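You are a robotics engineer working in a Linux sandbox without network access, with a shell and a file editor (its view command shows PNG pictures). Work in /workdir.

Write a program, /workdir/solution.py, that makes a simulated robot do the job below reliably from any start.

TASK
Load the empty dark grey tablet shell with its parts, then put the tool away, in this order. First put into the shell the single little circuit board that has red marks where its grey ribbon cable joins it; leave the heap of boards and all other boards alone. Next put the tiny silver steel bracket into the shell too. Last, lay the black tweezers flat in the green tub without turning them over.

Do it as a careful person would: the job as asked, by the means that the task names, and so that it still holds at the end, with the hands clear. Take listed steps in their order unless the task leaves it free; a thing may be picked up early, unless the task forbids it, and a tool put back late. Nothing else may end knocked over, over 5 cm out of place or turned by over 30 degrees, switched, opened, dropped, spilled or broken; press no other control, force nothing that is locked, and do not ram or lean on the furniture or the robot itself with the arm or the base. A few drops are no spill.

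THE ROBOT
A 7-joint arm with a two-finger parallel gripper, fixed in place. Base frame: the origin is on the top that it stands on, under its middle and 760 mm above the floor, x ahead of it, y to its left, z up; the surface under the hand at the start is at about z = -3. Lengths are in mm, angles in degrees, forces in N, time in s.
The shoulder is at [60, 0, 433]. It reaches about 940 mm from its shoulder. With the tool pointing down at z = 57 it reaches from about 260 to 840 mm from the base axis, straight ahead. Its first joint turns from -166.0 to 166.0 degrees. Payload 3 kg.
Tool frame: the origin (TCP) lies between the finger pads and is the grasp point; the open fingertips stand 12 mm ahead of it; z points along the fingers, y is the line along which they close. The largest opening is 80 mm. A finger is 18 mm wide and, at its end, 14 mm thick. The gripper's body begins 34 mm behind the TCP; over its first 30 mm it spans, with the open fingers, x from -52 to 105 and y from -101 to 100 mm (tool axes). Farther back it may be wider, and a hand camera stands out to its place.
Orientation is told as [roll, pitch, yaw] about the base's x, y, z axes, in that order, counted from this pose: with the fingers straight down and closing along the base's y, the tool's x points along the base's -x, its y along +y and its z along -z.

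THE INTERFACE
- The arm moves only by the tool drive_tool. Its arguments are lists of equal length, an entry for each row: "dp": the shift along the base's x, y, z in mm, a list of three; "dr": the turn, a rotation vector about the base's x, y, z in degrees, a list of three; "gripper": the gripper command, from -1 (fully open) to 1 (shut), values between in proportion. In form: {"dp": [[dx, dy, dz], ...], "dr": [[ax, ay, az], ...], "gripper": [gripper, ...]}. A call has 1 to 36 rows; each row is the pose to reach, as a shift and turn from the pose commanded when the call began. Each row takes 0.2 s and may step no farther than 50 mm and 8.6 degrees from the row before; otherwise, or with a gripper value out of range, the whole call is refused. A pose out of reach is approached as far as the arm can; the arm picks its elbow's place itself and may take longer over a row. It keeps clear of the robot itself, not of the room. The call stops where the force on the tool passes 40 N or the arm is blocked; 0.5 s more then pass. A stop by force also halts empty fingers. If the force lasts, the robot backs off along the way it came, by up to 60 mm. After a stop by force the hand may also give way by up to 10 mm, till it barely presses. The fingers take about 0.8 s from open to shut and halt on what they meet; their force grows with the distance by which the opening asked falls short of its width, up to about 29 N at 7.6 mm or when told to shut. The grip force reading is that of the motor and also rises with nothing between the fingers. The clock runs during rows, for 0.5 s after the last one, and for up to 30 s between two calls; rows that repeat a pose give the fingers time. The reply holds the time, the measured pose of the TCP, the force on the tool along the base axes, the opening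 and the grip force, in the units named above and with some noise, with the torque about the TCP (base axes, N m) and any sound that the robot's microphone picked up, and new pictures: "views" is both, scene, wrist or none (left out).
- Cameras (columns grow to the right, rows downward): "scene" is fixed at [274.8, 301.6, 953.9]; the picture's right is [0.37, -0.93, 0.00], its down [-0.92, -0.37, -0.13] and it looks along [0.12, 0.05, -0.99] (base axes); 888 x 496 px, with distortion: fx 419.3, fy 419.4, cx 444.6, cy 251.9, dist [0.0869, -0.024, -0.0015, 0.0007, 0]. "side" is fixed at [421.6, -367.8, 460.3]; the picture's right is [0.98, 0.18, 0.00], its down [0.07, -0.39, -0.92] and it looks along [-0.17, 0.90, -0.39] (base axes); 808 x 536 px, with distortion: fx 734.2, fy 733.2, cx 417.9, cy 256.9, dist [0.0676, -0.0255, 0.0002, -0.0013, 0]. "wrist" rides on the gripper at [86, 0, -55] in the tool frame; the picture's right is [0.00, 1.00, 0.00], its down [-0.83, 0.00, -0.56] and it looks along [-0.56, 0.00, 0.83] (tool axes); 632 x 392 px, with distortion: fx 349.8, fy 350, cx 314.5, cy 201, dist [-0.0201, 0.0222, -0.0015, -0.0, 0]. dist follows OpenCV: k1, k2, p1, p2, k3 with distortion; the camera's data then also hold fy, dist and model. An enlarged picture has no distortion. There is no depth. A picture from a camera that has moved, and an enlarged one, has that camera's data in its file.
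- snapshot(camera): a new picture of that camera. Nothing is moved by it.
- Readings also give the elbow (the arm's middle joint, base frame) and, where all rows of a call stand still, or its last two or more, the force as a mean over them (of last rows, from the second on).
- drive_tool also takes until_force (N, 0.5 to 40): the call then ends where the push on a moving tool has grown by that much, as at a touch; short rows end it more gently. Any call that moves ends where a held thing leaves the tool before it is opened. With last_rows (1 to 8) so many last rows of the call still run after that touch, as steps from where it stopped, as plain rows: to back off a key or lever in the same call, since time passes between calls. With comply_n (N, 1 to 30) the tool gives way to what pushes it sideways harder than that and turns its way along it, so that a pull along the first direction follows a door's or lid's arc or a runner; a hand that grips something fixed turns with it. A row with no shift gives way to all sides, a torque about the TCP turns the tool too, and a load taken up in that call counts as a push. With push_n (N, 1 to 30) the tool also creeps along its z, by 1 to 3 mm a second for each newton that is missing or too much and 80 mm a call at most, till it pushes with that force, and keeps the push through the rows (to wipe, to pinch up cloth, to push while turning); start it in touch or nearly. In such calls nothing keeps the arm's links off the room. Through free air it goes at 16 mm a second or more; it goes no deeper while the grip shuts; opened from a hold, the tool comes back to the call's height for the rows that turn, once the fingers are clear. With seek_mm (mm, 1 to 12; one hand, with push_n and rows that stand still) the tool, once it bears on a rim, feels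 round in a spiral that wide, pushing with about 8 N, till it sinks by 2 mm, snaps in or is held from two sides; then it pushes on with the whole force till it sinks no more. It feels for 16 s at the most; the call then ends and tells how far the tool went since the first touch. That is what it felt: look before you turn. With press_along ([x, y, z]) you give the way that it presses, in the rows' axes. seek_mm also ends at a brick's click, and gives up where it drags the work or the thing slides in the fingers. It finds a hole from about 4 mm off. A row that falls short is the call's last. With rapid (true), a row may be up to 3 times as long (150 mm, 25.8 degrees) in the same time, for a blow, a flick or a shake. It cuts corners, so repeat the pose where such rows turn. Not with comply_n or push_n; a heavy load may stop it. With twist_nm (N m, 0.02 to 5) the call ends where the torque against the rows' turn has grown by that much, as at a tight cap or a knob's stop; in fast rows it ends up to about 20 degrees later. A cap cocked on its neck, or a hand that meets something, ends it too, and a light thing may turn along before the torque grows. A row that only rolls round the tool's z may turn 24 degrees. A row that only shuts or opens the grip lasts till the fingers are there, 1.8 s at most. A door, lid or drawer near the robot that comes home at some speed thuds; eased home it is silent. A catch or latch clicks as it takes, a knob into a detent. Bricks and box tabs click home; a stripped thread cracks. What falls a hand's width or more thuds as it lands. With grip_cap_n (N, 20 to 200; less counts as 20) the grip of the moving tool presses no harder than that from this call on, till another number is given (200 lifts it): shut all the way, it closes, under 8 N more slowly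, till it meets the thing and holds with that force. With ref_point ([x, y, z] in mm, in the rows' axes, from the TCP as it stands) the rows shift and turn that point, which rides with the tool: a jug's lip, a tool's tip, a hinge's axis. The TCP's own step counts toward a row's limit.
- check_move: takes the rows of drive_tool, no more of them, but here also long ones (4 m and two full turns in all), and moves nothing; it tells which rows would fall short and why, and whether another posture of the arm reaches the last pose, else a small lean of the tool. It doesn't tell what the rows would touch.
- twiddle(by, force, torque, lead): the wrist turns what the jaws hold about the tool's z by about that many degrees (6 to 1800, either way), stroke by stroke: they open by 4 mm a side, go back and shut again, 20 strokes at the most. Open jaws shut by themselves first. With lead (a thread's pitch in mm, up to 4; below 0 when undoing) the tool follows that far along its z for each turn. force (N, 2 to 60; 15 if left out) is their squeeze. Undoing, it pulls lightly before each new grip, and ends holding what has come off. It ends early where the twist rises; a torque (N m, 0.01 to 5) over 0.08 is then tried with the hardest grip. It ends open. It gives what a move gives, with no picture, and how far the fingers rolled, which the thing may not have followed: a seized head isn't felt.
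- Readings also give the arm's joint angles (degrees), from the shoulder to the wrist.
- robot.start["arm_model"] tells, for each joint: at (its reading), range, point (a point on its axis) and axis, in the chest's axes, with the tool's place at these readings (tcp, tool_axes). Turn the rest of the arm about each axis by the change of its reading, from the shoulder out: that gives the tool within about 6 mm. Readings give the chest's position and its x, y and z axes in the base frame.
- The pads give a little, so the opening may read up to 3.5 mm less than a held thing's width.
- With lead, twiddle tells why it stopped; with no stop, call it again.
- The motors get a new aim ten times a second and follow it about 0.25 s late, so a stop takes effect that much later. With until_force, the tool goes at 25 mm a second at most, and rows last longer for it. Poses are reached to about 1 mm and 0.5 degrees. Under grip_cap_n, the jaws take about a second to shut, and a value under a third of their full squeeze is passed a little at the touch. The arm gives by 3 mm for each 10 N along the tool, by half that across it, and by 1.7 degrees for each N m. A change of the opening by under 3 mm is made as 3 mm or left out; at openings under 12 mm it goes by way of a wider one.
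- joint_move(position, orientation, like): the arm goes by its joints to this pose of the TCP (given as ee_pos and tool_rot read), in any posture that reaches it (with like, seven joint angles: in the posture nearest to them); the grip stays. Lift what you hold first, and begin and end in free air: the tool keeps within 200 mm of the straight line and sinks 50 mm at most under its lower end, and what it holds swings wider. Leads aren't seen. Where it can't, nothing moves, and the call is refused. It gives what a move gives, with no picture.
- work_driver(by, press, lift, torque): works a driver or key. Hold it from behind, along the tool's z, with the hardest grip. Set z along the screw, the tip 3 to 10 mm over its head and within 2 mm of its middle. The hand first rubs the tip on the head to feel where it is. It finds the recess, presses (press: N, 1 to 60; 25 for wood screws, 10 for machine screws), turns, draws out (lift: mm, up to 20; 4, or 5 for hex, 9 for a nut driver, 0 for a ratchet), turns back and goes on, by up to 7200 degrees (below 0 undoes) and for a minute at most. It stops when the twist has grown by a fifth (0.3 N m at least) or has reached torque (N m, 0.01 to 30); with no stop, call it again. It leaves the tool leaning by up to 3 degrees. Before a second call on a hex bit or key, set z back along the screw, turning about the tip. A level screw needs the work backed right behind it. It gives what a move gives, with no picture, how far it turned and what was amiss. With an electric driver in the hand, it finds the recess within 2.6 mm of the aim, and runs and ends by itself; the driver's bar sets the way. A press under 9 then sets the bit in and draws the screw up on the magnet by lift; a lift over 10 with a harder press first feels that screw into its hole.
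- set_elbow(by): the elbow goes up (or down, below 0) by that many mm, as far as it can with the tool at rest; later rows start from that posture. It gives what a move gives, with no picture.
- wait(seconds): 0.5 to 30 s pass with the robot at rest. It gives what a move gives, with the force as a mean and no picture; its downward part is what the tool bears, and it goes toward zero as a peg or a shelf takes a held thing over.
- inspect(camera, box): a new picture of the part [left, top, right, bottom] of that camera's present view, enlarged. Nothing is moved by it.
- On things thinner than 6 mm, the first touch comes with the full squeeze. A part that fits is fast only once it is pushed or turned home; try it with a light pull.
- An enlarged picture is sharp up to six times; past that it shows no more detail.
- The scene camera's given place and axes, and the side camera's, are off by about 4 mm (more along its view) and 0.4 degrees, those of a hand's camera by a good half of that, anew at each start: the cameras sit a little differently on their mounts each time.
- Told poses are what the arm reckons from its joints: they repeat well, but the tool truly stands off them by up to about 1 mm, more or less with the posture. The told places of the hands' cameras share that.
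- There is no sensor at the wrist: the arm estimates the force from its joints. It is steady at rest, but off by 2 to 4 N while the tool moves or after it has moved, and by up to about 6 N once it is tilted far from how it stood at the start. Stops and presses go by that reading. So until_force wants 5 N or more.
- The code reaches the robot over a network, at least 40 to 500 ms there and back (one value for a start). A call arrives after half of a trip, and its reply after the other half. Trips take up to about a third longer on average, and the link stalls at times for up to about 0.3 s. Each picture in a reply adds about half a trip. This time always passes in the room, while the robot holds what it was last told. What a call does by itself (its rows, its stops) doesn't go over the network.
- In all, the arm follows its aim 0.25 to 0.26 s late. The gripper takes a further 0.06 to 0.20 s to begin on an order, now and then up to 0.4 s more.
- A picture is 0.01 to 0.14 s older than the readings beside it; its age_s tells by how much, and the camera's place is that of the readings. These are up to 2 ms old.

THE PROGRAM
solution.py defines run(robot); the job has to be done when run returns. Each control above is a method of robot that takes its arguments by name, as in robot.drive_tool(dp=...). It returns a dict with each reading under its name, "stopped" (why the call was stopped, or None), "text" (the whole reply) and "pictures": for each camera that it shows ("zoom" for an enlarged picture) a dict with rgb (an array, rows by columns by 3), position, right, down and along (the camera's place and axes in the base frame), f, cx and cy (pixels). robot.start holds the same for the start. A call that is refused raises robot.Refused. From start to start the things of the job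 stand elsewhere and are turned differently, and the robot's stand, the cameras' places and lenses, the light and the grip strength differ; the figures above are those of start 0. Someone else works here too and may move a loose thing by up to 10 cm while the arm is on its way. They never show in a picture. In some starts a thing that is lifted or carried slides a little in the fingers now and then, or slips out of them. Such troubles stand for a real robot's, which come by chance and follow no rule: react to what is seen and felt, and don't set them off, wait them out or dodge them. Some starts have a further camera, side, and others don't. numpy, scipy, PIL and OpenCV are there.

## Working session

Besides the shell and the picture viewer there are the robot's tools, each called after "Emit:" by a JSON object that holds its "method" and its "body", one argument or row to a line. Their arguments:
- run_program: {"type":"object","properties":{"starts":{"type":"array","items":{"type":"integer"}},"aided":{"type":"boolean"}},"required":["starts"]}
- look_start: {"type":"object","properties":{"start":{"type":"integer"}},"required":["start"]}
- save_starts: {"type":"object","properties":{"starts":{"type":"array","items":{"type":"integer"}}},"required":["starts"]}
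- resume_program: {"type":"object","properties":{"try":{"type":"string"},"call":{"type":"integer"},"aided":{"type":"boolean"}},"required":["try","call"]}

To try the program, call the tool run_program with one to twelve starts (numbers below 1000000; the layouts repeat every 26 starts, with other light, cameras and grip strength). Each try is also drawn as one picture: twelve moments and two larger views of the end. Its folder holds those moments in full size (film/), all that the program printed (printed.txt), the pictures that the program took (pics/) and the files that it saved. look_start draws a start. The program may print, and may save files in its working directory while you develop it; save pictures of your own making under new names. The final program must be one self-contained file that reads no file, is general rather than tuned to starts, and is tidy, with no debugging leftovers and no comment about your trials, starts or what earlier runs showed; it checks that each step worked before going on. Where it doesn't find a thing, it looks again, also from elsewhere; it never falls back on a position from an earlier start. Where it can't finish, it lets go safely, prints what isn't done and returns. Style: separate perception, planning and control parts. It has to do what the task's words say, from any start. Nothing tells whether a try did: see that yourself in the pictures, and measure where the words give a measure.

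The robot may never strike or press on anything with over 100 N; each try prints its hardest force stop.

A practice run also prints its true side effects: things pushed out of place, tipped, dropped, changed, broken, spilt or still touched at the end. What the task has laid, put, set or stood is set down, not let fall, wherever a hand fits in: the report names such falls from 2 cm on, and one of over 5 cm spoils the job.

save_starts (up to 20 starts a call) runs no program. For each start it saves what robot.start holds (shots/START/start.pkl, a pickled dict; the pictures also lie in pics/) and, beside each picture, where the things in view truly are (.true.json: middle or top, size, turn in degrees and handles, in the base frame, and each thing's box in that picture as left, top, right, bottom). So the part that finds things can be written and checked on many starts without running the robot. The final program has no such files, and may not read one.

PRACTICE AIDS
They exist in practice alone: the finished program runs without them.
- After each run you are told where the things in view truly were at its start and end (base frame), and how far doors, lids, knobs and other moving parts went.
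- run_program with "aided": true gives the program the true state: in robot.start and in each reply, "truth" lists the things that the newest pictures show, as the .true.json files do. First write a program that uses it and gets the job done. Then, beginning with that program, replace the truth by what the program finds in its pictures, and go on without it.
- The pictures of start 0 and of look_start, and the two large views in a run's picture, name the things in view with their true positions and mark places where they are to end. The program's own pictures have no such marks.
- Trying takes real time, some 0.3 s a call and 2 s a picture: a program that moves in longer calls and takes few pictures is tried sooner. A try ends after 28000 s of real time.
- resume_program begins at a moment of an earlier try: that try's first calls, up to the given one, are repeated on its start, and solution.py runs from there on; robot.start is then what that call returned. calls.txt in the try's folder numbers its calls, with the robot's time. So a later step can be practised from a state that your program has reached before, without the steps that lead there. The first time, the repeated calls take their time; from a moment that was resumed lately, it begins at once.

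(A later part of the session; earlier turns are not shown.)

```bash
cd /workdir && sed -n 520,1060p sol.py
```

```text
    cues = Closeup(picture, fit, (50, 8), 1).cues
    on_green, not_yellow = (cues.over_red[[0, -1]] > 0.08).all(axis=0).mean(), 1 - cues.yellow[6:-6].mean()
    trust = ramp(thing.score, -0.6, 0.6) * ramp(on_green, -1.5, 0.5) * not_yellow
    return replace(fit, score=fit.score * trust * ends_free(picture, fit))


def confirm_tweezers(picture, thing):
    """Matches the silhouette of the two legs, which tells the tips from the tail and tweezers from a seam."""
    view = Closeup(picture, thing, (90, 22.5), 0.5)
    x, rise = LEG[:, 0], LEG[:, 1:]
    spread = np.interp(x, [-38, 60], [0.5, 3.0])

    def drawing(turn):
        legs = [np.column_stack([x, side * spread]) @ spin(turn).T for side in (-1, 1)]
        parallax = rise / (picture.place[2] - view.plane)
        return view.draw([leg + (leg - thing.to_own(picture.place[:2])) * parallax for leg in legs], 5)

    fit = view.match(view.ridges(view.cues.black), drawing, EITHER_WAY, 8)
    cues = Closeup(picture, fit, (50, 8), 1).cues
    light, green, _ = flanks = np.array([cues.light, 2 * cues.over_red, 2 * cues.over_blue])[:, [0, -1]]
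    alike = ramp(np.ptp(flanks, axis=1).max(axis=0), 0.6, 0.25) * ramp(green.min(axis=0), 0, 0.3)
    at_brink = 0.35 * ramp(light.max(axis=0), 4.7, 4.9) * ramp(green.max(axis=0), 0.1, 0.3)
    shadow = np.median(cues.over_red[5:-5].min(axis=0) - 0.3 * green.mean(axis=0))      # keeps the ground's hue
    trust = ramp(thing.score, -0.6, 0.6) * ramp(np.maximum(alike, at_brink).mean(), -1.2, 0.5)
    return replace(fit, score=fit.score * trust * ramp(shadow, 0.3, -0.03) * ends_free(picture, fit))


def shows_floor(picture, berth, home):
    """Whether the ground around a berth has the colour of the shell's or the tub's floor."""
    cues = Closeup(picture, berth, np.array(SIZE[berth.kind][:2]) / 2 + 15, 2).cues
    floor = cues.dark_grey if home == SHELL else cues.leaf_green
    return (floor * cues.shown).sum() >= 0.55 * cues.shown.sum()


@dataclass(frozen=True)
class Pattern:
    """How a kind of thing is found. It is seen in a plane at `height` and judged within `extent` of its
    middle; `levels` are the search's cell sizes and angle steps, from coarse to fine. It is looked for on
    the bench and on its `supports`."""
    kind: str
    rate: Callable
    height: float
    extent: float
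    period: float
    levels: tuple
    enough: float
    confirm: Callable = lambda picture, thing: thing
    supports: tuple = ()


PATTERNS = {pattern.kind: pattern for pattern in (
    Pattern(BOARD, rate_board, 2.0, 58, 360, ((1.5, 10), (0.8, 3), (0.4, 1)), 0.6, supports=(SPONGE, SHELL)),
    Pattern(BRACKET, rate_bracket, 1.0, 27, 180, ((1.3, 12), (0.7, 4)), 0.55, confirm_bracket, (SPONGE, SHELL)),
    Pattern(TWEEZERS, rate_tweezers, 4.5, 86, 180, ((1.7, 3), (0.9, 1)), 0.6, confirm_tweezers, (TUB,)),
    Pattern(SHELL, rate_shell, 8.0, 150, 180, ((6, 6), (2.5, 2), (1.2, 0.7)), 0.45, confirm_slab),
    Pattern(TUB, rate_tub, 35.0, 140, 180, ((5, 6), (2.5, 2), (1.2, 0.7)), 0.55),
    Pattern(SPONGE, rate_sponge, 32.0, 66, 180, ((3.5, 10), (1.5, 3), (0.8, 1)), 0.35, confirm_slab),
    Pattern(SHAKER, rate_shaker, 25.0, 100, 90, ((2.5, 45), (2, 45)), 0.6),
    Pattern(CONSOLE, rate_console, 58.0, 130, 360, ((6, 8), (3, 2.5)), 0.4),
)}
FALLEN = {                     # face down, partly on the white foam, on their side
    BOARD: replace(PATTERNS[BOARD], rate=rate_board_back, confirm=confirm_board_back, enough=0.5,
                   levels=((1.3, 10), (0.8, 3))),
    BRACKET: replace(PATTERNS[BRACKET], rate=rate_bracket_end, confirm=confirm_bracket_end, enough=0.64,
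                     period=360, supports=()),
    TWEEZERS: replace(PATTERNS[TWEEZERS], rate=rate_tweezers_flank, confirm=confirm_tweezers_flank, enough=0.65,
                      height=2.5),
}
PLAIN_GROUND_BONUS = 0.15      # for parts on the sponge, in the shell or in the tub, where nothing resembles them


def best_first(things):
    return sorted(things, key=lambda thing: -thing.score)


def best_spots(picture, pattern, guess, radius, yaws, cell, count):
    """For each turn, the best few places for the thing within a radius around the guess; best first."""
    spots = int(np.ceil(radius / cell))
    cells = spots + int(pattern.extent / cell) + 3
    around = np.dstack(np.meshgrid(*[np.arange(-cells, cells + 1)] * 2)) * cell
    cues = Cues(*picture.sample(guess.xy + around, guess.z + pattern.height), cell)
    outside = np.hypot(*(np.indices((2 * spots + 1,) * 2) - spots)) > spots + 0.5
    found = []
    for yaw in yaws:
        scores = np.nan_to_num(pattern.rate(Boxes(cues, float(yaw), spots)), nan=-1).astype(np.float32)
        scores[outside] = -1
        for _ in range(count):
            _, score, _, spot = cv2.minMaxLoc(scores)
            xy = guess.xy + spin(yaw) @ (np.array(spot) - spots) * cell
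            found.append(replace(guess, xy=xy, yaw=float(yaw), score=score))
            cv2.circle(scores, spot, int(pattern.extent / 2 / cell), -1, -1)
    return best_first(found)


def sightings(picture, pattern, middle, radius, z, plausible):
    """The likeliest places of a thing that rests at height z within a radius around a spot; best first."""
    cell, step = pattern.levels[0]
    guess, distinct = Thing(pattern.kind, np.asarray(middle, float), 0.0, z), []
    for thing in best_spots(picture, pattern, guess, radius, np.arange(0, pattern.period, step), cell, 3):
        if (thing.score > 0.05 and plausible(thing)
                and all(thing.shift_from(other) > SIZE[thing.kind][0] / 3 for other in distinct)):
            distinct.append(thing)
    found = distinct[:6]
    for (wider, _), (cell, step) in itertools.pairwise(pattern.levels):
        found = [best_spots(picture, pattern, thing, 3 * wider, thing.yaw + step * np.arange(-3, 4), cell, 1)[0]
                 for thing in found]
    return best_first(pattern.confirm(picture, thing) for thing in found)


STRAY = 130.0                 # how far from its last place a thing is looked for in one picture
IN_REACH = (280.0, 1100.0)    # distances from the robot's base
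WORK_RADIUS = 450.0           # around the tub; farther off stand the tall trays
LANDMARKS = (TUB, SHELL, CONSOLE, SPONGE, SHAKER)       # those that are hardest to mistake come first


class Bench:
    """What is known of the bench: the latest sighting of each kind of thing."""

    def __init__(self, overview):
        self.known, self.dropped = {}, set()
        self.middle, self.radius = overview.aim(), 700.0
        self.survey(overview, [TUB])
        if TUB in self.known:
            self.middle, self.radius = self.known[TUB].xy, WORK_RADIUS
        self.survey(overview, [SHELL, CONSOLE, SPONGE, TWEEZERS])

    def others(self, kind):
        return [thing for thing in self.known.values() if thing.kind != kind]

    def guess(self, kind):
        """The thing as last seen. Small parts not seen yet are first looked for on the sponge."""
        if kind in (BOARD, BRACKET) and kind not in self.known and SPONGE in self.known:
            return replace(self.known[SPONGE], kind=kind, z=FLOOR[SPONGE])
        return self.known.get(kind, Thing(kind, self.middle, 0.0))

    def support(self, thing):
        """The landmark on or in which the thing lies, or None. Only a surer landmark can bear another."""
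        kinds, margin = (LANDMARKS, 3) if thing.kind in PARTS else (LANDMARKS[:LANDMARKS.index(thing.kind)], 20)
        below = (self.known[kind] for kind in kinds if kind in self.known)
        return next((landmark for landmark in below if landmark.covers(thing.xy, margin)), None)

    def matches(self, picture, pattern, middle, radius):
        """Convincing fits of a pattern within a radius of a spot, on the bench or on a support; best first."""
        def resting_on(support):
            return lambda thing: (self.support(thing) is support and distance(thing.xy, self.middle) < self.radius
                                  and IN_REACH[0] < np.linalg.norm(thing.xy) < IN_REACH[1])

        found = sightings(picture, pattern, middle, radius, 0.0, resting_on(None))
        for support in self.known.values():
            if support.kind in pattern.supports and distance(support.xy, middle) < radius:
                extent = np.hypot(*SIZE[support.kind][:2]) / 2
                on_top = sightings(picture, pattern, support.xy, extent, FLOOR[support.kind], resting_on(support))
                for thing in on_top:
                    plain = np.all(np.abs(support.to_own(thing.xy)) < np.add(FLAT[support.kind], 4))
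                    found.append(replace(thing, score=thing.score + plain * PLAIN_GROUND_BONUS))
        return best_first(thing for thing in found if thing.score >= pattern.enough)

    def candidates(self, picture, kind, middle, radius):
        """What may be the thing, best first. Only one that has fallen may lie overturned or half hidden."""
        if kind == BRACKET and BOARD in self.known:
            for part in board_hulls(self.known[BOARD]):
                picture.hide(part)
        found = self.matches(picture, PATTERNS[kind], middle, radius)
        if not found and kind in self.dropped and kind in FALLEN:
            found = self.matches(picture, FALLEN[kind], middle, radius)
        return found

    def spot(self, picture, kind, middle, radius):
        """Notes and returns the best sighting, if there is one. A landmark that it belies is forgotten."""
        found = self.candidates(picture, kind, middle, radius)
        if not found:
            return None
        self.known[kind] = found[0]
        self.known = {name: thing for name, thing in self.known.items() if name in PARTS or not self.support(thing)}
        return found[0]

    def survey(self, overview, kinds):
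        """Takes from a picture of the whole bench those things that it shows better than earlier ones."""
        for kind in kinds:
            found = self.candidates(overview, kind, self.middle, self.radius)
            if found and found[0].score > self.guess(kind).score:
                self.known[kind] = found[0]

    def update(self, picture, wanted):
        """Looks for a thing around its expected place, and renews what is known of its neighbours."""
        def due(last):
            if last.kind in (BOARD, BRACKET):
                return wanted.kind in (BOARD, BRACKET) and distance(last.xy, wanted.xy) < STRAY
            return last.score > 0 and distance(last.xy, wanted.xy) < 170 and picture.frames(last)

        found = None
        for kind in dict.fromkeys([TUB, SHELL, SPONGE, BOARD, BRACKET, wanted.kind]):
            last = self.guess(kind)
            if kind == wanted.kind:
                found = self.spot(picture, kind, wanted.xy, STRAY)
            elif due(last):
                self.spot(picture, kind, last.xy, STRAY / 2 if kind in PARTS else STRAY)
        if found and found.kind in PARTS:
            self.spot(picture, SHAKER, found.xy, 2 * STRAY)
        return found

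    def shift(self, slid, by):
        """Notes that a thing was slid along, with whatever lies on it."""
        for thing in [slid, *(other for other in self.others(slid.kind) if other.rides_on(slid))]:
            self.known[thing.kind] = replace(thing, xy=thing.xy + by)

    def lose(self, kind, xy):
        """Notes that a part fell out of the fingers above this spot."""
        self.known[kind] = replace(self.known[kind], xy=xy, z=0.0)
        self.dropped.add(kind)


# ======================================================================================
# Planning
# ======================================================================================

SHOULDER = np.array([60.0, 0.0, 433.0])
WRIST_BEHIND, WRIST_ASIDE = 207.0, 88.0       # the wrist's centre as seen from the TCP
EASY_STRETCH, FULL_STRETCH = 700.0, 717.0     # from the shoulder to the wrist's centre
NEAREST, EASY_RADIUS = 290.0, 740.0           # of the TCP from the first joint's axis
WRIST_MIDDLE, WRIST_SWING = 45.0, 150.0       # the hand's yaw, counted from straight outwards
TIP, FINGER_HALF, FINGER_THICKNESS = 12.0, 9.0, 14.0
EMPTY = 0.5                                   # an opening below this holds nothing
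RELEASE_GAP = 5.0
CARRY_HEIGHT, LITTER_HEIGHT = 40.0, 12.0      # of a carried thing's underside; of unnoticed things
MOST_FALL = {BOARD: 14.0, BRACKET: 8.0, TWEEZERS: 5.0, SPONGE: 2.0, TUB: 2.0}
MOST_ROLL = {BOARD: 20.0, BRACKET: 20.0, TWEEZERS: 4.0, SPONGE: 0.0, TUB: 0.0}
MOST_HAUL = {TWEEZERS: 120.0, SPONGE: 40.0, TUB: 40.0}
HAUL_GRIP_HEIGHT = 20.0                       # of the fingertips, on the sponge's or the tub's side
AWKWARD = 12.0                                # the cost from which on a grasp is a poor one


@dataclass(frozen=True)
class Hold:
    """A way to pinch a thing, in its own axes.

    The tips have to come within `bite` of its foot; then the fingers are told to go to the opening `shut`."""
    spot: tuple
    yaw: float
    width: float
    gap: float
    bite: float
    cost: float
    shut: float = 0.0

    @property
    def opening(self):
        return self.width + 2 * self.gap

    def fits(self, width):
        """Whether fingers that stopped at this opening have the thing as planned."""
        return max(EMPTY, self.width - 4) < width < self.width + 5


@dataclass(frozen=True, eq=False)
class Grasp:
    """The hand's pose with the thing between its fingers, where it is taken or set down."""
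    thing: Thing
    hold: Hold
    pose: Pose
    cost: float

    def following(self, thing):
        """The same grasp for a slightly different sighting of the thing."""
        turn = wrap(thing.yaw - self.thing.yaw, 180)
        xy = thing.xy + spin(turn) @ (self.pose.at[:2] - self.thing.xy)
        pose = replace(self.pose, at=np.append(xy, self.pose.at[2]), yaw=self.pose.yaw + turn)
        return replace(self, thing=replace(self.thing, xy=thing.xy, yaw=self.thing.yaw + turn), pose=pose)


def azimuth(at):
    return np.degrees(np.arctan2(at[..., 1] - SHOULDER[1], at[..., 0] - SHOULDER[0]))


def wrist_turn(at, yaw):
    """The hand's yaw relative to the arm, counted from the middle of the last joint's range."""
    return wrap(yaw - azimuth(at) - WRIST_MIDDLE)


def stretch(at, up):
    """Distance from the shoulder to the wrist's centre for a hand whose own z points along `up`."""
    arm = at + WRIST_BEHIND * up - SHOULDER
    along = np.sum(arm * up, axis=-1)
    return np.hypot(along, np.sqrt(np.sum(arm * arm, axis=-1) - along ** 2) - WRIST_ASIDE)


def reach_cost(at, yaw, up):
    """For many poses at once: zero for a comfortable one, infinite for one the arm can't take."""
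    length, swing = stretch(at, up), np.abs(wrist_turn(at, yaw))
    too_near = np.linalg.norm(at[:, :2] - SHOULDER[:2], axis=1) < NEAREST
    cost = 0.025 * np.maximum(0, length - EASY_STRETCH) ** 2 + 0.02 * np.maximum(0, swing - 100)
    return np.where((length > FULL_STRETCH) | (swing > WRIST_SWING) | too_near, np.inf, cost)


def blocks(thing):
    """The thing as upright blocks: x, y, yaw, half length, half width, corner radius, top."""
    length, width, height = SIZE[thing.kind]
    a, b = length / 2, width / 2
    if thing.kind in (SHELL, TUB):
        end, side = (20, 5) if thing.kind == SHELL else (2, 2)
        parts = [(s * (a - end), 0, end, b, 0, height) for s in (-1, 1)]
        parts += [(0, s * (b - side), a, side, 0, height) for s in (-1, 1)]
    else:
        parts = [(0, 0, a, b, {SHAKER: a, SPONGE: 7}.get(thing.kind, 0), height)]
    if thing.kind == BOARD:
        parts.append((a + RIBBON_LENGTH / 2, 0, RIBBON_LENGTH / 2, RIBBON_WIDTH / 2, 0, height))
    if thing.kind == CONSOLE:
        parts.append((*STOP_BUTTON, 32, 32, 32, 105))
    return [(*thing.to_base(p[:2]), thing.yaw, *p[2:5], thing.z + p[5]) for p in parts]


def obstacles(things, above):
    """The blocks of these things, and of the robot's plinth, that rise above a height."""
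    found = [b for thing in things for b in blocks(thing) if b[-1] > above + 1]
    return np.array(found + [(0, 0, 0, 170, 170, 0, 105)], float)


def beside(points, solid):
    """Level distance from each point to each block; below zero over or in it."""
    dx, dy = points[..., 0, None] - solid[:, 0], points[..., 1, None] - solid[:, 1]
    c, s = np.cos(np.radians(solid[:, 2])), np.sin(np.radians(solid[:, 2]))
    radius = solid[:, 5]
    u = np.abs(c * dx + s * dy) - solid[:, 3] + radius
    v = np.abs(c * dy - s * dx) - solid[:, 4] + radius
    return np.hypot(np.maximum(u, 0), np.maximum(v, 0)) + np.minimum(np.maximum(u, v), 0) - radius


def clearance(points, solid):
    """Least distance between a set of points and the blocks; below zero where they overlap."""
    return np.maximum(beside(points, solid), points[..., 2, None] - solid[:, 6]).min(axis=(-2, -1))


def finger_points(width, opening):
    """Points, in hand axes, on the space that the fingers sweep between two openings."""
    across = np.linspace(width / 2, opening / 2 + FINGER_THICKNESS, 8)
    one = np.vstack([grid(np.linspace(-FINGER_HALF, FINGER_HALF, 5), across, [-TIP]),
                     grid([-FINGER_HALF, FINGER_HALF], across[-1:], [0, 9]),
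                     grid([-10, 0, 10], [across[-1] + 6], [15]),
                     grid([-11, 0, 11], [across[-1] + 12], [22])])
    return np.vstack([one, one * [1, -1, 1]])


BODY_POINTS = np.vstack([
    grid([-21, 0, 21], np.linspace(-101, 101, 35), [34]),
    grid([-32, 32], np.linspace(-101, 101, 15), [85]),
    grid([54], [-20, 0, 20], [58]),
    grid([-84, -97], [-15, 0, 15], [44]),
    grid([-72, -113], [-15, 0, 15], [60]),
])


def hand_cost(pose, fingers, solid):
    """Grows as the hand nears an obstacle; infinite where it would touch one."""
    turn = pose.turn
    tips = clearance(turn.apply(fingers) + pose.at, solid)
    body = turn.apply(BODY_POINTS) + pose.at
    room = min(clearance(body, solid), body[:, 2].min())
    if tips < 0.5 or room < 4:
        return np.inf
    return 8.0 / tips ** 1.5 + 60.0 / room ** 1.5


def holds(thing):
    """The ways to pinch a thing, each with a cost that tells how far it is from the ideal."""
    bite, care = (3.3, 1) if thing.z == FLOOR[SPONGE] else (0.5, 4)       # hard ground leaves only the tips' edge
    if thing.kind == BOARD:
        ways = [Hold((x, 0), 0, 44, gap, bite, (x - 2) ** 2 / 40 + extra)
                for x in (2, 5, 8, 11, -2, -5, -8, -11) for gap, extra in ((6, 0), (4, 0.5), (2.5, 2))]
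        ways += [Hold((0, y), 90 + skew, 26, gap + abs(skew) / 6, bite,
                      3 + 0.4 * abs(abs(y) - 15) + extra + abs(skew) / 1.5)
                 for y in (-17, -15.5, -13, 13, 15.5, 17) for gap, extra in ((5, 0), (2.5, 2))
                 for skew in (0, -6, 6, -12, 12)]
    elif thing.kind == BRACKET:
        ways = [Hold((0, y), 90 + skew, 26, gap + abs(skew) / 20, bite, care * (y * y / 10 + skew ** 2 / 50) + extra)
                for y in (0, -2, 2, -4, 4, -6.5, 6.5) for gap, extra in ((5, 0), (2.5, 2))
                for skew in (0, -14, 14, -28, 28) if abs(y) + abs(skew) / 5 < 7]
    elif thing.kind == SPONGE:
        ways = [Hold((x, 0), 0, 67, 6, 7, abs(x) / 20, shut=60) for x in range(-36, 37, 6)]
    elif thing.kind == TUB:
        ways = [Hold((x, y), 0, 2, 7, 0.5, abs(x) / 40) for x in range(-72, 73, 12) for y in (-49, 49)]
        ways += [Hold((x, y), 90, 2, 7, 0.5, abs(y) / 40) for x in (-94, 94) for y in range(-26, 27, 13)]
    else:
        ways = [Hold((x, 0), skew, 4, gap + abs(skew) / 5, 5.0 if x < 30 else 3.6,
                     (x + 5) ** 2 / 400 + extra + abs(skew) / 2)
                for x in (-5, -15, 5, -25, 15, -35, 25, -45, 34, -52)
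                for gap, extra in ((8, 0), (4.5, 1.5)) for skew in (0, -6, 6, -12, 12)]
    return [replace(way, yaw=way.yaw + flip) for way in ways for flip in (0, 180)]


def hand_turns(yaw, pitch, roll):
    """Rotation matrices of the hand for arrays of angles."""
    angles = np.column_stack(np.broadcast_arrays(roll, pitch, yaw))
    return Rotation.from_euler("xyz", angles, degrees=True).as_matrix()


def pinch_point(pitch):
    """Where on the pads, in hand axes, a thing is taken: towards their lower edge if they lean."""
    return np.column_stack(np.broadcast_arrays(np.clip(pitch / 3.2, -8, 8), 0.0, -TIP))


def grasp_options(thing, ways, others, misses=()):
    """Yields workable grasps of the thing, each with a floor under its own and all later costs.

    Grasps like those that missed cost more. A thing that lies on a rim may also be taken at that height."""
    solid, levels = obstacles(others, thing.z), [thing.z]
    if clearance(thing.underside(), solid) < -3:
        levels.append(max(thing.z, SIZE[SHELL][2] + 2))
    pitch, roll = grid(np.arange(-40, 41, 4), np.arange(-12, 13, 4)).T
    options = []
    for hold, level in itertools.product(ways, levels):
        spot, yaw = thing.to_base(hold.spot), thing.yaw + hold.yaw
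        turns = hand_turns(yaw, pitch, roll)
        at = np.append(spot, 0) - np.einsum("nij,nj->ni", turns, pinch_point(pitch))
        at[:, 2] = level - (turns[:, 2] @ finger_points(hold.width, hold.opening).T).min(axis=1)
        cost = hold.cost + 0.12 * np.abs(pitch) + 0.5 * np.abs(roll) + reach_cost(at, yaw, turns[:, :, 2])
        cost += 15 * sum(distance(miss.at[:2], spot) < 12 and abs(wrap(miss.yaw - yaw, 180)) < 25 for miss in misses)
        even = (hold.width + hold.gap + FINGER_THICKNESS) * np.abs(turns[:, 2, 1]) <= hold.bite
        options += [Grasp(thing, hold, Pose(at[i], yaw, pitch[i], roll[i]), cost[i])
                    for i in np.flatnonzero(even & np.isfinite(cost))]
    for grasp in sorted(options, key=lambda option: option.cost):
        crowding = hand_cost(grasp.pose, finger_points(grasp.hold.width, grasp.hold.opening), solid)
        if np.isfinite(crowding):
            yield grasp.cost, replace(grasp, cost=grasp.cost + crowding)


def ribbon_end(board):
    return board.to_base([SIZE[BOARD][0] / 2 + RIBBON_LENGTH, 0])


def lies_in(thing, home):
    """Whether the thing is wholly within its home and off the rim."""
    return home.covers(thing.outline(), -3) and (thing.kind != BOARD or home.covers(ribbon_end(thing)))


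def berths(kind, home, others):
    """Places on the floor of `home` with room for a thing of this kind: (cost, thing), best first."""
    spots = grid(np.arange(-56, 57, 7), np.arange(-49, 50, 7), np.arange(0, 360, 10))
    turns = spin(spots[:, 2]).transpose(2, 1, 0)

    def laid(points):
        return np.atleast_2d(points) @ turns + spots[:, None, :2]

    sample = Thing(kind, np.zeros(2), 0.0)
    margins = (FLAT[home.kind] - np.abs(laid(sample.outline()))).min(axis=(1, 2))
    if kind == BOARD:
        margins = np.minimum(margins, (SHELL_INSIDE - np.abs(laid(ribbon_end(sample)))).min(axis=(1, 2)))
    undersides = laid(grid(np.linspace(-0.5, 0.5, 9), [-0.5, 0, 0.5]) * SIZE[kind][:2])
    undersides = np.insert(home.to_base(undersides), 2, FLOOR[home.kind], axis=2)
    margins = np.minimum(margins, clearance(undersides, obstacles(others, FLOOR[home.kind])) - 6)
    costs = np.hypot(spots[:, 0], spots[:, 1]) / 40 + 20 / (np.abs(margins) + 4)
    order = [i for i in np.argsort(costs) if margins[i] >= 0]
    return [(costs[i], Thing(kind, home.to_base(spots[i, :2]), home.yaw + spots[i, 2], FLOOR[home.kind]))
            for i in order[:150] + order[150::1 + len(order) // 700]]


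def in_hand(grasp, points):
    """Points given in the held thing's axes, in those of the hand. The pads square up what they pinch."""
    turn = hand_turns(90 * round(grasp.hold.yaw / 90), grasp.pose.pitch, 0)[0]
    return (points - np.append(grasp.hold.spot, 0)) @ turn + pinch_point(grasp.pose.pitch)


def hanging(grasp):
    """The underside of a lifted thing in hand axes. A ribbon droops, and so do tweezers held off centre."""
    kind, spot = grasp.thing.kind, grasp.hold.spot[0]
    points = grid(np.linspace(-0.5, 0.5, 9), [-0.5, 0.5], [0]) * SIZE[kind]
    if kind == BOARD:
        x = np.arange(20, 141, 12)
        points = np.vstack([points, np.column_stack([x, 0 * x, np.interp(x, [13, 75, 135], [0, -26, -60])])])
    if kind == TWEEZERS:
        slope = np.interp(spot, [-60, -25, -5, 25], [-0.2, 0, 0, 0.45])
        points[:, 2] = np.minimum(0, slope * (points[:, 0] - spot))
    return in_hand(grasp, points)


def plan_release(grasp, places, others):
    """The best way to set the held thing down at one of the places, or None."""
    if not places:
        return None
    kind, hold, floor = grasp.thing.kind, grasp.hold, places[0][1].z
    held = in_hand(grasp, grid([-0.5, 0.5], [-0.5, 0.5], [0]) * SIZE[kind])
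    fingers = finger_points(hold.width, hold.width + 2 * RELEASE_GAP)

    tilt, roll = grid(np.arange(-20, 21, 4), np.arange(-20, 21, 4)).T
    leans = hand_turns(0, grasp.pose.pitch + tilt, roll)
    middle = leans @ held.mean(axis=0)
    lowest = (leans[:, 2] @ np.vstack([held, fingers]).T).min(axis=1)
    fall = middle[:, 2] - lowest
    allowed = np.flatnonzero((fall <= MOST_FALL[kind]) & (np.abs(roll) <= MOST_ROLL[kind]))

    place, lean = grid(range(len(places)), allowed).astype(int).T
    yaw = np.array([thing.yaw for _, thing in places])[place] + 90 * round(hold.yaw / 90)
    xy = np.array([thing.xy for _, thing in places])[place]
    at = np.column_stack([xy - np.einsum("ijn,nj->ni", spin(yaw), middle[lean, :2]), floor - lowest[lean]])
    up = np.column_stack([np.einsum("ijn,nj->ni", spin(yaw), leans[lean, :2, 2]), leans[lean, 2, 2]])
    twist = np.abs(wrist_turn(at, yaw) - wrist_turn(grasp.pose.at, grasp.pose.yaw))
    costs = (np.array([cost for cost, _ in places])[place] + reach_cost(at, yaw, up) + twist / 200
             + (0.6 * fall + 0.1 * np.hypot(tilt, roll))[lean])

    solid = obstacles(others, floor)
    best, limit = None, np.inf
    for i in np.argsort(costs)[:400]:
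        if costs[i] >= limit:
            break
        pose = Pose(at[i], yaw[i], grasp.pose.pitch + tilt[lean[i]], roll[lean[i]])
        cost = costs[i] + hand_cost(pose, fingers, solid)
        if cost < limit:
            best, limit = Grasp(places[place[i]][1], hold, pose, cost), cost
    return best


def plan_transfer(thing, places, others, misses=()):
    """The grasp that is best for taking the thing and setting it down at one of the places, or None."""
    best, limit, releases = None, np.inf, {}
    for least, grasp in grasp_options(thing, holds(thing), others, misses) if places else ():
        if least + places[0][0] >= limit or len(releases) > 80:
            break
        key = (round(grasp.hold.yaw / 90), grasp.pose.pitch, *np.round(np.array(grasp.hold.spot) / 10))
        if key not in releases:
            releases[key] = plan_release(grasp, places, others)
        if releases[key] and grasp.cost + releases[key].cost < limit:
            best, limit = grasp, grasp.cost + releases[key].cost
    return best


def slides_freely(grasp, release, others):
    """Whether the hand gets from the one pose to the other the short way round, and clear of these things."""
    fingers, solid = finger_points(grasp.hold.width, grasp.hold.width), obstacles(others, grasp.thing.z)
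    swing = wrist_turn(grasp.pose.at, grasp.pose.yaw) + wrap(release.pose.yaw - grasp.pose.yaw)
    return abs(swing) <= WRIST_SWING and all(
        np.isfinite(hand_cost(pose, fingers, solid)) for pose in plan_path(grasp.pose, release.pose, 4))


def plan_swing(tweezers, others):
    """A stroke of the shut fingers that swings the tips of far tweezers towards the robot; or None.

    The hand can then lean along them, which reaches farther than leaning across them. The tail is never
    pushed, since it is too narrow to keep them upright."""
    inward = azimuth(tweezers.xy) + 180
    angle = wrap(tweezers.yaw - inward)
    if distance(tweezers.xy, SHOULDER[:2]) < EASY_RADIUS or not 35 < abs(angle) < 100:
        return None
```

```bash
cd /workdir && sed -n 1060,1600p sol.py
```

```text
        return None
    side, pivot = np.sign(angle), tweezers.xy - 10 * spin(inward + angle)[:, 0]
    start, end = (pivot + spin(inward + turn) @ (57, side * gap) + spin(inward) @ (0, side * FINGER_THICKNESS)
                  for turn, gap in ((angle, 13), (side * 8, 3)))
    swung = replace(tweezers, yaw=tweezers.yaw - angle + side * 8)
    ways = [Hold(tuple(tweezers.to_own(start)), inward - tweezers.yaw + flip, 0, 0, 0.5, 0) for flip in (0, 180)]
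    for _, grasp in grasp_options(tweezers, ways, others):
        release = replace(grasp, thing=swung, pose=grasp.pose.shifted([*(end - start), 0]))
        if slides_freely(grasp, release, others) and clearance(swung.underside(), obstacles(others, 0)) > 3:
            return grasp, release
    return None


def plan_twist(bracket, others):
    """Grasp and release that turn the bracket, loose between the fingers, until its ends have room; or None."""
    ways = [Hold((x, 0), flip, 10, 3.5, 0.5, abs(x) / 10, shut=10) for x in (-8, 8, -13, 13) for flip in (0, 180)]
    for _, grasp in itertools.islice(grasp_options(bracket, ways, others), 10):
        pivot, options = bracket.to_base(grasp.hold.spot), []
        for turn in grid([-1, 1], [30, 45, 60, 75, 88]).prod(axis=1):
            there = replace(bracket, xy=pivot + spin(turn) @ (bracket.xy - pivot), yaw=bracket.yaw + turn)
            release, pinch = grasp.following(there), next(grasp_options(there, holds(there), others), None)
            if pinch and slides_freely(grasp, release, others):
                options.append(replace(release, cost=pinch[1].cost))
        if options:
            return grasp, min(options, key=lambda option: option.cost)
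    return None


def plan_haul(thing, others):
    """Grasp and release that slide a thing, with what rides on it, nearer and into the open; or None."""
    if thing.kind not in PARTS and distance(thing.xy, SHOULDER[:2]) < EASY_RADIUS:
        return None
    around = [other for other in others if not other.rides_on(thing)]
    solid = obstacles(around, thing.z)
    tightest = min(6.0, clearance(thing.underside(), solid) - 0.5)
    gripped, places = thing if thing.kind in PARTS else replace(thing, z=HAUL_GRIP_HEIGHT), []
    for bearing in azimuth(thing.xy) + np.arange(105, 256, 15):
        for length in np.arange(8, MOST_HAUL[thing.kind] + 1, 8):
            there = replace(thing, xy=thing.xy + length * spin(bearing)[:, 0])
            room = clearance(there.underside(), solid)
            if room < tightest:
                break
            cost = max(0.0, distance(there.xy, SHOULDER[:2]) - EASY_RADIUS) / 3 + 60 / (abs(room) + 10)
            places.append((cost + length / 100, replace(there, z=gripped.z)))
    places.sort(key=lambda place: place[0])
    for _, grasp in itertools.islice(grasp_options(gripped, holds(thing), others), 20):
        release = plan_release(grasp, places, around)
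        if release and slides_freely(grasp, release, around):
            return grasp, release
    return None


SLIDES = {BRACKET: (plan_twist,), TWEEZERS: (plan_swing, plan_haul), SPONGE: (plan_haul,), TUB: (plan_haul,)}


def plan_sweep(first, middle):
    """Spots from which views cover the bench around its middle, those near `first` first."""
    spots = [first + step for step in grid(range(-3, 4), range(-3, 4)) * 230]
    near = [xy for xy in spots if distance(xy, middle) < 430 and 330 < np.linalg.norm(xy) < 980]
    return sorted(near, key=lambda xy: distance(xy, first))


def plan_view(thing, height, quarter_turns):
    """A reachable pose at this height whose camera shows the thing over one of its corners."""
    spot = np.append(thing.xy, thing.z)
    back = 0.55 * (height - thing.z + 55) - 86
    outward = azimuth(spot)
    swing = wrap(thing.yaw + 45 - outward, 90) + 90 * quarter_turns - WRIST_MIDDLE
    yaw = outward + WRIST_MIDDLE + np.clip(swing, 10 - WRIST_SWING, WRIST_SWING - 10)
    at = np.array([*(spot[:2] - back * spin(yaw)[:, 0]), height])
    radial = np.array([*spin(azimuth(at))[:, 0], 0.0])
    at += radial * max(0.0, NEAREST + 10 - np.linalg.norm(at[:2] - SHOULDER[:2]))
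    upright = Rotation.from_euler("z", yaw, degrees=True)
    for step in itertools.count():
        lean = Rotation.from_rotvec(np.cross(radial, [0, 0, 1]) * min(2 * step, 24), degrees=True)
        place = spot + lean.apply(at - spot) - radial * 10 * max(0, step - 12)
        if stretch(place, lean.apply([0, 0, 1])) <= EASY_STRETCH:
            roll, pitch, yaw = (lean * upright).as_euler("xyz", degrees=True)
            return Pose(place, yaw, pitch, roll)


def plan_path(start, goal, step):
    """Poses from start to goal that swing round the base and keep the wrist within its range."""
    def polar(pose):
        swing = wrist_turn(pose.at, pose.yaw)
        lean = spin(swing) @ (pose.roll, pose.pitch)
        return np.array([distance(pose.at[:2], SHOULDER[:2]), azimuth(pose.at), pose.at[2], swing, *lean])

    first, change = polar(start), polar(goal) - polar(start)
    arc = np.radians(change[1]) * (first[0] + max(change[0], 0))
    length = np.linalg.norm([change[0], arc, change[2]])
    angle = abs(change[1] + change[3]) + np.hypot(change[4], change[5])
    count = int(max(length / step, angle / np.clip(step / 2, 4, 7))) + 1
    shares = np.ones(count) if count < 3 or step < 5 else np.r_[0.33, 0.67, np.ones(count - 2), 0.67, 0.33]
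    path = []
    for share in np.cumsum(shares) / shares.sum():
        radius, bearing, z, swing, *lean = first + share * change
        roll, pitch = spin(-swing) @ lean
        xy = SHOULDER[:2] + radius * spin(bearing)[:, 0]
        path.append(Pose(np.array([*xy, z]), bearing + WRIST_MIDDLE + swing, pitch, roll))
    return path


def skim(path, load, hand, solid):
    """The path, leant and raised just enough to be in reach and clear."""
    points = np.vstack([load, hand])

    def heights(pose, leans):
        turns = hand_turns(pose.yaw, *leans.T)
        placed = points @ turns.transpose(0, 2, 1) + np.append(pose.at[:2], 0)
        tops = np.where(beside(placed, solid) < 9, solid[:, 6], LITTER_HEIGHT).max(axis=2)
        z = np.maximum((tops + 5 - placed[..., 2]).max(axis=1), CARRY_HEIGHT + TIP)
        return z, stretch(np.column_stack([np.tile(pose.at[:2], (len(z), 1)), z]), turns[:, :, 2])

    changes, chosen = grid(np.arange(-30, 31, 5), np.arange(-30, 31, 5)), []
    for pose in path:
        leans = changes + (pose.pitch, pose.roll)
        z, length = heights(pose, leans)
        cost = z + (changes ** 2).sum(axis=1) / 60 + 30 * np.maximum(length - FULL_STRETCH + 3, 0)
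        chosen.append(leans[cost.argmin()])
    leans = ndimage.uniform_filter1d(np.array(chosen), 3, axis=0, mode="nearest")
    z = ndimage.maximum_filter1d([heights(pose, lean[None])[0][0] for pose, lean in zip(path, leans)], 3)
    z = np.minimum(np.maximum.accumulate(z), np.maximum.accumulate(z[::-1])[::-1])
    return [Pose(np.append(pose.at[:2], height), pose.yaw, *lean) for pose, height, lean in zip(path, z, leans)]


def plan_carry(start, grasp, release, others):
    """Poses that take the held thing to above its place, kept low so that it can never fall far."""
    start, goal = start.at_height(0), release.pose.at_height(0)
    hand = np.vstack([finger_points(grasp.hold.width, grasp.hold.width)[::3], BODY_POINTS[::3]])
    ways = []
    for via in (start, replace(goal, at=start.at), replace(start, at=goal.at)):
        if abs(wrist_turn(via.at, via.yaw)) <= WRIST_SWING + 5:
            path = plan_path(start, via, 15) + plan_path(via, goal, 15)
            ways.append(skim(path, hanging(grasp), hand, obstacles(others, 0)))

    def risk(way):
        excess = np.array([pose.at[2] for pose in way]) - CARRY_HEIGHT - TIP
        arriving = np.array([distance(pose.at[:2], goal.at[:2]) < 140 for pose in way])
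        return np.sum(3 + excess * (1 + 4 * arriving))

    return min(ways, key=risk)


# ======================================================================================
# Control
# ======================================================================================

FULLY_OPEN = 80.0
MAX_ROWS = 36
ELBOW_DRIFT = 20.0                            # of the third joint
BRISK, CAREFUL, GENTLE, SLOW, CREEP = 40.0, 22.0, 8.0, 5.0, 0.6      # mm for each row
TOUCH_FORCE, GUARD_FORCE, HAUL_FORCE = 5.5, 9.0, 15.0
FIRM_GRIP = 17.0
OVERSHOOT = 14.0                              # how far below the expected ground it is felt for
SHELL_GAP = 2.0                               # how far above the shell's floor a part is let go
SPONGE_DEPTH, SPONGE_FORCE = 4.5, 12.0        # the tips dent the sponge, for a deep grip


class Mishap(Exception):
    """A step went wrong in a way that calls for a fresh look and another attempt."""


class Impasse(Exception):
    """A step can't be done."""


class Arm:
    """Moves the hand and the fingers and keeps the newest readings."""

    def __init__(self, robot):
        self.robot = robot
        self.reading = robot.start
        self.opening = FULLY_OPEN

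    @property
    def pose(self):
        roll, pitch, yaw = self.reading["tool_rot"]
        return Pose(np.array(self.reading["ee_pos"], float), yaw, pitch, roll)

    @property
    def width(self):
        return self.reading["width"]

    @property
    def joints(self):
        return np.array(self.reading["joint angles"], float)

    def _drive(self, poses, openings, **options):
        """Runs the rows; returns why they were stopped, or None."""
        now = self.pose
        try:
            self.reading = self.robot.drive_tool(
                dp=[(pose.at - now.at).tolist() for pose in poses],
                dr=[(pose.turn * now.turn.inv()).as_rotvec(degrees=True).tolist() for pose in poses],
                gripper=[float(1 - 2 * opening / FULLY_OPEN) for opening in openings], **options)
        except self.robot.Refused as refusal:
            raise Mishap(f"a move was refused ({refusal})") from refusal
        return self.reading["stopped"]

    def _follow(self, goals, step, **options):
        path = []
        for goal in goals:
            path += plan_path(path[-1] if path else self.pose, goal, step)
        for first in range(0, len(path), MAX_ROWS):
            rows = path[first:first + MAX_ROWS]
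            stopped = self._drive(rows, [self.opening] * len(rows), **options)
            if stopped and "left the tool" in stopped:
                raise Mishap("it slipped")
            if stopped:
                return stopped
        return None

    def limber_up(self):
        """Turns the last joint to the middle of its range and rights the elbow, whatever the first posture."""
        pose, turn = self.pose, self.joints[6] + WRIST_MIDDLE
        rows = [replace(pose, yaw=pose.yaw + share * turn) for share in np.linspace(0, 1, 2 + int(abs(turn) / 7))]
        self._drive(rows, [self.opening] * len(rows))
        self.right_elbow()

    def right_elbow(self):
        """Brings an elbow that has drifted aside back up, so that no joint runs into its stop."""
        if abs(self.joints[2]) < ELBOW_DRIFT:
            return
        with contextlib.suppress(self.robot.Refused):
            self.reading = self.robot.set_elbow(by=200)
            like = [azimuth(self.pose.at), *(self.joints[1:] * [np.cos(np.radians(self.joints[2])), 0, 1, 0, 1, 1])]
            self.reading = self.robot.joint_move(
                position=self.reading["ee_pos"], orientation=self.reading["tool_rot"], like=list(map(float, like)))

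    def move(self, *goals, step=BRISK):
        """Goes through the poses in free air."""
        stopped = self._follow(goals, step)
        if stopped:
            raise Mishap(stopped)

    def check_at(self, pose, tolerance=6.0):
        if distance(self.pose.at, pose.at) > tolerance:
            raise Mishap("the arm fell short")

    def travel(self, goal, height, step=BRISK):
        """Goes to the pose, crossing over no lower than the height."""
        now = self.pose
        way = [pose.at_height(height) for pose in (now, goal) if pose.at[2] < height - 2]
        self.move(*way, goal, step=step)

    def feel(self, goal, step, force):
        """Goes towards the pose until something is touched; tells whether the move ended early."""
        return self._follow([goal], step, until_force=force) is not None

    def work_fingers(self, gently_to, then, contact):
        """Moves the fingers in small steps to one opening, then on to another.

        A hand that leans sideways rises or sinks with them, until they meet the thing at the opening
        `contact`, so that its lower finger stays at one height."""
        count = max(1, int(abs(gently_to - self.width) / 3.2))
        steps = np.clip([*np.linspace(self.width, gently_to, count + 1)[1:], then, then, then], 0, FULLY_OPEN)
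        rise = (np.maximum(steps, contact) - max(self.width, contact)) / 2
        rise *= abs(np.sin(np.radians(self.pose.roll)))
        self.opening = then
        poses = [self.pose.raised(by) for by in rise]
        if self._drive(poses, steps):
            self._drive(poses[-3:], steps[-3:])

    def pinch(self, grasp):
        """Comes down around the thing and shuts the fingers on it."""
        thing, pose, width, shut = grasp.thing, grasp.pose, grasp.hold.width, grasp.hold.shut
        self.opening = grasp.hold.opening
        self.move(pose.raised(45), pose.raised(42), step=CAREFUL)
        self.check_at(pose.raised(42))
        if self.feel(pose.raised(4), SLOW, GUARD_FORCE):
            self.draw_off()
            raise Mishap("something is in the fingers' way")
        if thing.kind not in PARTS:
            self.move(pose, step=SLOW)
        elif thing.z == FLOOR[SPONGE]:
            self.move(pose.raised(0.3), step=SLOW)
            self.work_fingers(width + 2.5, width + 2.5, width)
            self.feel(pose.raised(-SPONGE_DEPTH), 1.5, SPONGE_FORCE)
        else:
            self.feel(pose.raised(-OVERSHOOT), CREEP, TOUCH_FORCE)
            self.move(self.pose.raised(0.5))
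        self.work_fingers(max(width - 3, shut), shut, width)
        if thing.kind in PARTS and shut < EMPTY < self.width and self.reading["grasp_force"] < FIRM_GRIP:
            self.work_fingers(self.width + 6, 0, FULLY_OPEN)

    def haul(self, grasp, release):
        """Slides the pinched thing over the bench and lets go of it."""
        relief = min(1.0, SIZE[grasp.thing.kind][2] / 9)
        try:
            self.feel(release.pose.raised(self.pose.at[2] - grasp.pose.at[2] + relief), SLOW, HAUL_FORCE)
        finally:
            self.unhand(grasp.hold)

    def still_holds(self):
        self.reading = self.robot.wait(seconds=1)
        return self.width > EMPTY

    def lower(self, release):
        """Brings the held thing down to the ground. The light shell is not pressed on, lest it slide."""
        pose, in_shell = release.pose, release.thing.z == FLOOR[SHELL]
        if self.width <= EMPTY:
            raise Mishap("it slipped")
        if self.feel(pose.raised(6), SLOW, GUARD_FORCE) and self.pose.at[2] > pose.at[2] + 25:
            raise Mishap("something is in the way")
        if self.feel(pose.raised(SHELL_GAP if in_shell else -OVERSHOOT), CREEP, TOUCH_FORCE):
            self.move(self.pose.raised(1))

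    def unhand(self, hold):
        """Opens the fingers a little and draws them up off the thing."""
        opening = hold.width + 2 * RELEASE_GAP
        self.work_fingers(opening, opening, hold.width)
        self.draw_off()

    def draw_off(self):
        self.move(self.pose.raised(15), step=SLOW)
        self.move(self.pose.raised(35), step=CAREFUL)
        self.opening = FULLY_OPEN


class Eyes:
    """Takes pictures and frees them of each camera's tint and of the wrist camera's mounting error."""

    def __init__(self, robot, arm):
        self.robot, self.arm = robot, arm
        wrist = robot.start["pictures"]["wrist"]
        self.cast = colour_cast(wrist["rgb"])
        self.mount_error = find_mount_error(wrist, arm.pose, arm.width)

    def overview(self):
        data = self.robot.snapshot(camera="scene")["pictures"]["scene"]
        return Picture(data, colour_cast(data["rgb"]))

    def look(self):
        pose = self.arm.pose
        data = self.robot.snapshot(camera="wrist")["pictures"]["wrist"]
        picture = Picture(data, self.cast, pose.turn.apply(self.mount_error))
        for finger in on_fingers(FINGER_HULL, pose, self.arm.width):
            picture.hide(finger)
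        return picture


# ======================================================================================
# The job
# ======================================================================================

STEPS = ((BOARD, SHELL), (BRACKET, SHELL), (TWEEZERS, TUB))
ATTEMPTS = 12
HOVER, CLEAR_HEIGHT, WIDE_HEIGHT, SURVEY_HEIGHT = 75.0, 135.0, 220.0, 270.0


class Job:
    """Looks, plans and acts, one attempt at a time."""

    def __init__(self, robot):
        self.arm = Arm(robot)
        self.eyes = Eyes(robot, self.arm)
        self.bench = Bench(self.eyes.overview())
        self.held, self.misses, self.hauled = None, [], set()
        self.tweezers_toppled = False

    def view(self, thing, height, quarter_turns=0):
        pose = plan_view(thing, height, quarter_turns)
        self.arm.travel(pose, min(height, WIDE_HEIGHT))
        if thing.score > 0:                     # a mere sweep makes do with any pose
            self.arm.check_at(pose, STRAY)
        if height >= WIDE_HEIGHT:
            self.arm.right_elbow()
        return self.eyes.look()

    def leads(self, kind):
        """Where the thing may be: its last place, then whatever looks like it in a sweep of the bench."""
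        last = self.bench.guess(kind)
        if last.score > 0:
            yield last
        for xy in plan_sweep(last.xy, self.bench.middle):
            picture = self.view(Thing(kind, xy, 0.0), SURVEY_HEIGHT)
            if kind in (BOARD, BRACKET):
                self.bench.spot(picture, SPONGE, xy, 2 * STRAY)
            yield from self.bench.candidates(picture, kind, xy, 2 * STRAY)[:2]

    def examine(self, lead, first_side, detours=2):
        """The thing as seen from near by, or None. Looks from up to three sides, and follows it if it has moved."""
        height = CLEAR_HEIGHT if lead.kind in PARTS else WIDE_HEIGHT
        for quarter_turns in np.roll((0, 1, -1), -first_side):
            thing = self.bench.update(self.view(lead, height, quarter_turns), lead)
            if thing and distance(thing.xy, lead.xy) > STRAY / 3:
                thing = self.examine(thing, first_side, detours - 1) if detours else None
            if thing:
                return thing
        return None

    def locate(self, kind, first_side=0):
        for lead in self.leads(kind):
            thing = self.examine(lead, first_side)
            if thing:
                return thing
        raise Impasse(f"no sight of the {kind}")

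    def approach(self, grasp):
        """Hovers over the thing. For a part, a last look makes sure that it is still there and trims the grasp."""
        planned = grasp.thing
        self.arm.travel(grasp.pose.raised(HOVER), CLEAR_HEIGHT)
        seen = planned.kind in PARTS and self.bench.spot(self.eyes.look(), planned.kind, planned.xy, STRAY)
        if not seen:
            return grasp
        if planned.kind == TWEEZERS:            # from straight above, their thin ends can't be made out
            seen = replace(seen, xy=seen.to_base([seen.to_own(planned.xy)[0], 0]))
        if seen.shift_from(planned) > 8:
            raise Mishap("it has moved")
        return grasp.following(seen)

    def haul(self, thing):
        """Slides a thing into better reach if that can be done, in each way once at most."""
        for planner in SLIDES.get(thing.kind, ()):
            plan = None if (thing.kind, planner) in self.hauled else planner(thing, self.bench.others(thing.kind))
            if plan:
                grasp, release = self.approach(plan[0]), plan[1]
                self.arm.pinch(grasp)
                self.hauled.add((thing.kind, planner))
                self.bench.shift(thing, release.thing.xy - thing.xy)
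                self.arm.haul(grasp, release)
                return True
        return False

    def take(self, part, container):
        """Pinches the part or, for want of a good grasp, slides something into better reach instead."""
        arm, others = self.arm, self.bench.others(part.kind)
        grasp = plan_transfer(part, berths(part.kind, container, others), others, self.misses)
        if grasp is None:
            if not (self.haul(self.bench.support(part) or part) or self.haul(container)):
                self.hauled = {haul for haul in self.hauled if haul[0] != part.kind}
                raise Mishap("there is no way to take it")
        elif grasp.cost <= AWKWARD or not self.haul(part):
            grasp = self.approach(grasp)
            self.misses.append(grasp.pose)
            arm.pinch(grasp)
            if not grasp.hold.fits(arm.width):
                arm.unhand(grasp.hold)
                raise Mishap("the fingers missed it")
            self.held, self.misses = grasp, []
            if part.kind == TWEEZERS:           # upright ones are squeezed shut
                self.tweezers_toppled = arm.width > grasp.hold.width

    def deliver(self, home):
        """Carries the held thing to its home and sets it down there."""
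        grasp, arm = self.held, self.arm
        kind = grasp.thing.kind
        others = self.bench.others(kind)
        release = plan_release(grasp, berths(kind, self.bench.known[home], others), others)
        if release is None:
            self.put_back()
            raise Mishap(f"the {home} can't be reached with this grip")
        self.carry(release)
        picture = self.eyes.look()
        picture.hide(arm.pose.turn.apply(hanging(grasp)) + arm.pose.at)
        if not shows_floor(picture, release.thing, home):
            raise Mishap(f"the {home} has moved")
        self.set_down(release)

    def carry(self, release):
        path = plan_carry(self.arm.pose, self.held, release, self.bench.others(release.thing.kind))
        self.arm.move(self.arm.pose.raised(9), step=SLOW)
        self.arm.move(*path, step=GENTLE if release.thing.kind == TWEEZERS else CAREFUL)
        self.arm.check_at(path[-1])

    def set_down(self, release):
        self.arm.lower(release)
        self.held, self.bench.known[release.thing.kind] = None, replace(release.thing, score=1.0)
        self.arm.unhand(release.hold)

    def put_back(self):
        if self.held:
            self.carry(self.held)
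            self.set_down(self.held)

    def take_stock(self):
        """After a mishap: notes where a thing that is no longer in the fingers was lost."""
        if self.held and not self.arm.still_holds():
            lost, self.held = self.held, None
            self.bench.lose(lost.thing.kind, self.arm.pose.at[:2])
            self.arm.unhand(lost.hold)

    def put(self, kind, home):
        """Works until the thing is seen lying in its home; if it can't be made to lie neatly, then just within."""
        if kind == TWEEZERS:                    # the arm may have hidden their side of the bench before
            self.bench.survey(self.eyes.overview(), [CONSOLE, TWEEZERS])
        mishaps = 0
        for attempts_left in range(ATTEMPTS, 0, -1):
            try:
                self.take_stock()
                container = self.locate(home)
                if not self.held:
                    part = self.locate(kind, mishaps)
                    if lies_in(part, container) or (attempts_left < 3 and container.covers(part.xy, -12)):
                        return
                    self.take(part, container)
                if self.held:
                    self.deliver(home)
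            except Mishap as mishap:
                mishaps += 1
                print(f"Another attempt for the {kind}: {mishap}")
        raise Impasse(f"too many attempts for the {kind}")

    def withdraw(self):
        if self.held:
            self.arm.feel(self.arm.pose.at_height(0), SLOW, TOUCH_FORCE)
            self.arm.unhand(self.held.hold)
        self.arm.move(self.arm.pose.at_height(WIDE_HEIGHT))

    def finish(self):
        """Leaves the hand empty and clear of everything."""
        for step in (self.take_stock, self.put_back, self.take_stock, self.withdraw):
            with contextlib.suppress(Mishap):
                step()


def run(robot):
    job, done = Job(robot), set()
    try:
        job.arm.limber_up()
        for step in STEPS + STEPS[:-1]:         # the second round checks that the earlier steps still hold
            done.discard(step)
            job.put(*step)
            done.add(step)
    except (Impasse, Mishap) as trouble:
        print(f"Stopping: {trouble}.")
    job.finish()
    if job.tweezers_toppled:
        print("The tweezers have fallen onto their side.")
        done.discard((TWEEZERS, TUB))
    for kind, home in STEPS:
        print(f"{'Done' if (kind, home) in done else 'NOT DONE'}: {kind} into the {home}.")
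```

```bash
cd /workdir && sed -n 57p src/21_find.py; sed -n '162p;204p' src/30_plan.py
cat > dev/unused.py <<'E'
import ast,sys,re,collections
src=open(sys.argv[1]).read(); t=ast.parse(src)
loads=collections.Counter()
for n in ast.walk(t):
    if isinstance(n,ast.Name) and isinstance(n.ctx,ast.Load): loads[n.id]+=1
    if isinstance(n,ast.Attribute) and isinstance(n.ctx,ast.Load): loads[n.attr]+=1
for n in ast.walk(t):
    if isinstance(n,(ast.FunctionDef,ast.ClassDef)) and not loads[n.name] and not n.name.startswith('__') and f'"{n.name}"' not in src: print('def',n.name,n.lineno)
    if isinstance(n,ast.Name) and isinstance(n.ctx,ast.Store) and not loads[n.id] and n.id!='_': print('name',n.id,n.lineno)
    if isinstance(n,ast.Attribute) and isinstance(n.ctx,ast.Store) and not loads[n.attr]: print('attr',n.attr,n.lineno)
    if isinstance(n,(ast.Import,ast.ImportFrom)):
        for a in n.names:
            if not loads[a.asname or a.name]: print('import',a.name)
for f in ast.walk(t):
    if isinstance(f,ast.FunctionDef):
        l={n.id for n in ast.walk(f) if isinstance(n,ast.Name) and isinstance(n.ctx,ast.Load)}
        for a in f.args.args:
            if a.arg not in l and a.arg!='self': print('arg',f.name,a.arg)
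        for n in ast.walk(f):
            if isinstance(n,ast.Name) and isinstance(n.ctx,ast.Store) and n.id not in l and n.id!='_': print('local',f.name,n.id)
E
python3 dev/unused.py sol.py
```

```text
        return -np.minimum(self.light, 5.0) - np.clip(self.over_red, 0, 0.3) * 1.5 - ramp(self.light, 4.7, 5.1) * 0.3
        ways = [Hold((0, y), 90 + skew, 26, gap + abs(skew) / 20, bite, care * (y * y / 10 + skew ** 2 / 50) + extra)
        cost += 15 * sum(distance(miss.at[:2], spot) < 12 and abs(wrap(miss.yaw - yaw, 180)) < 25 for miss in misses)
def run 1577
```

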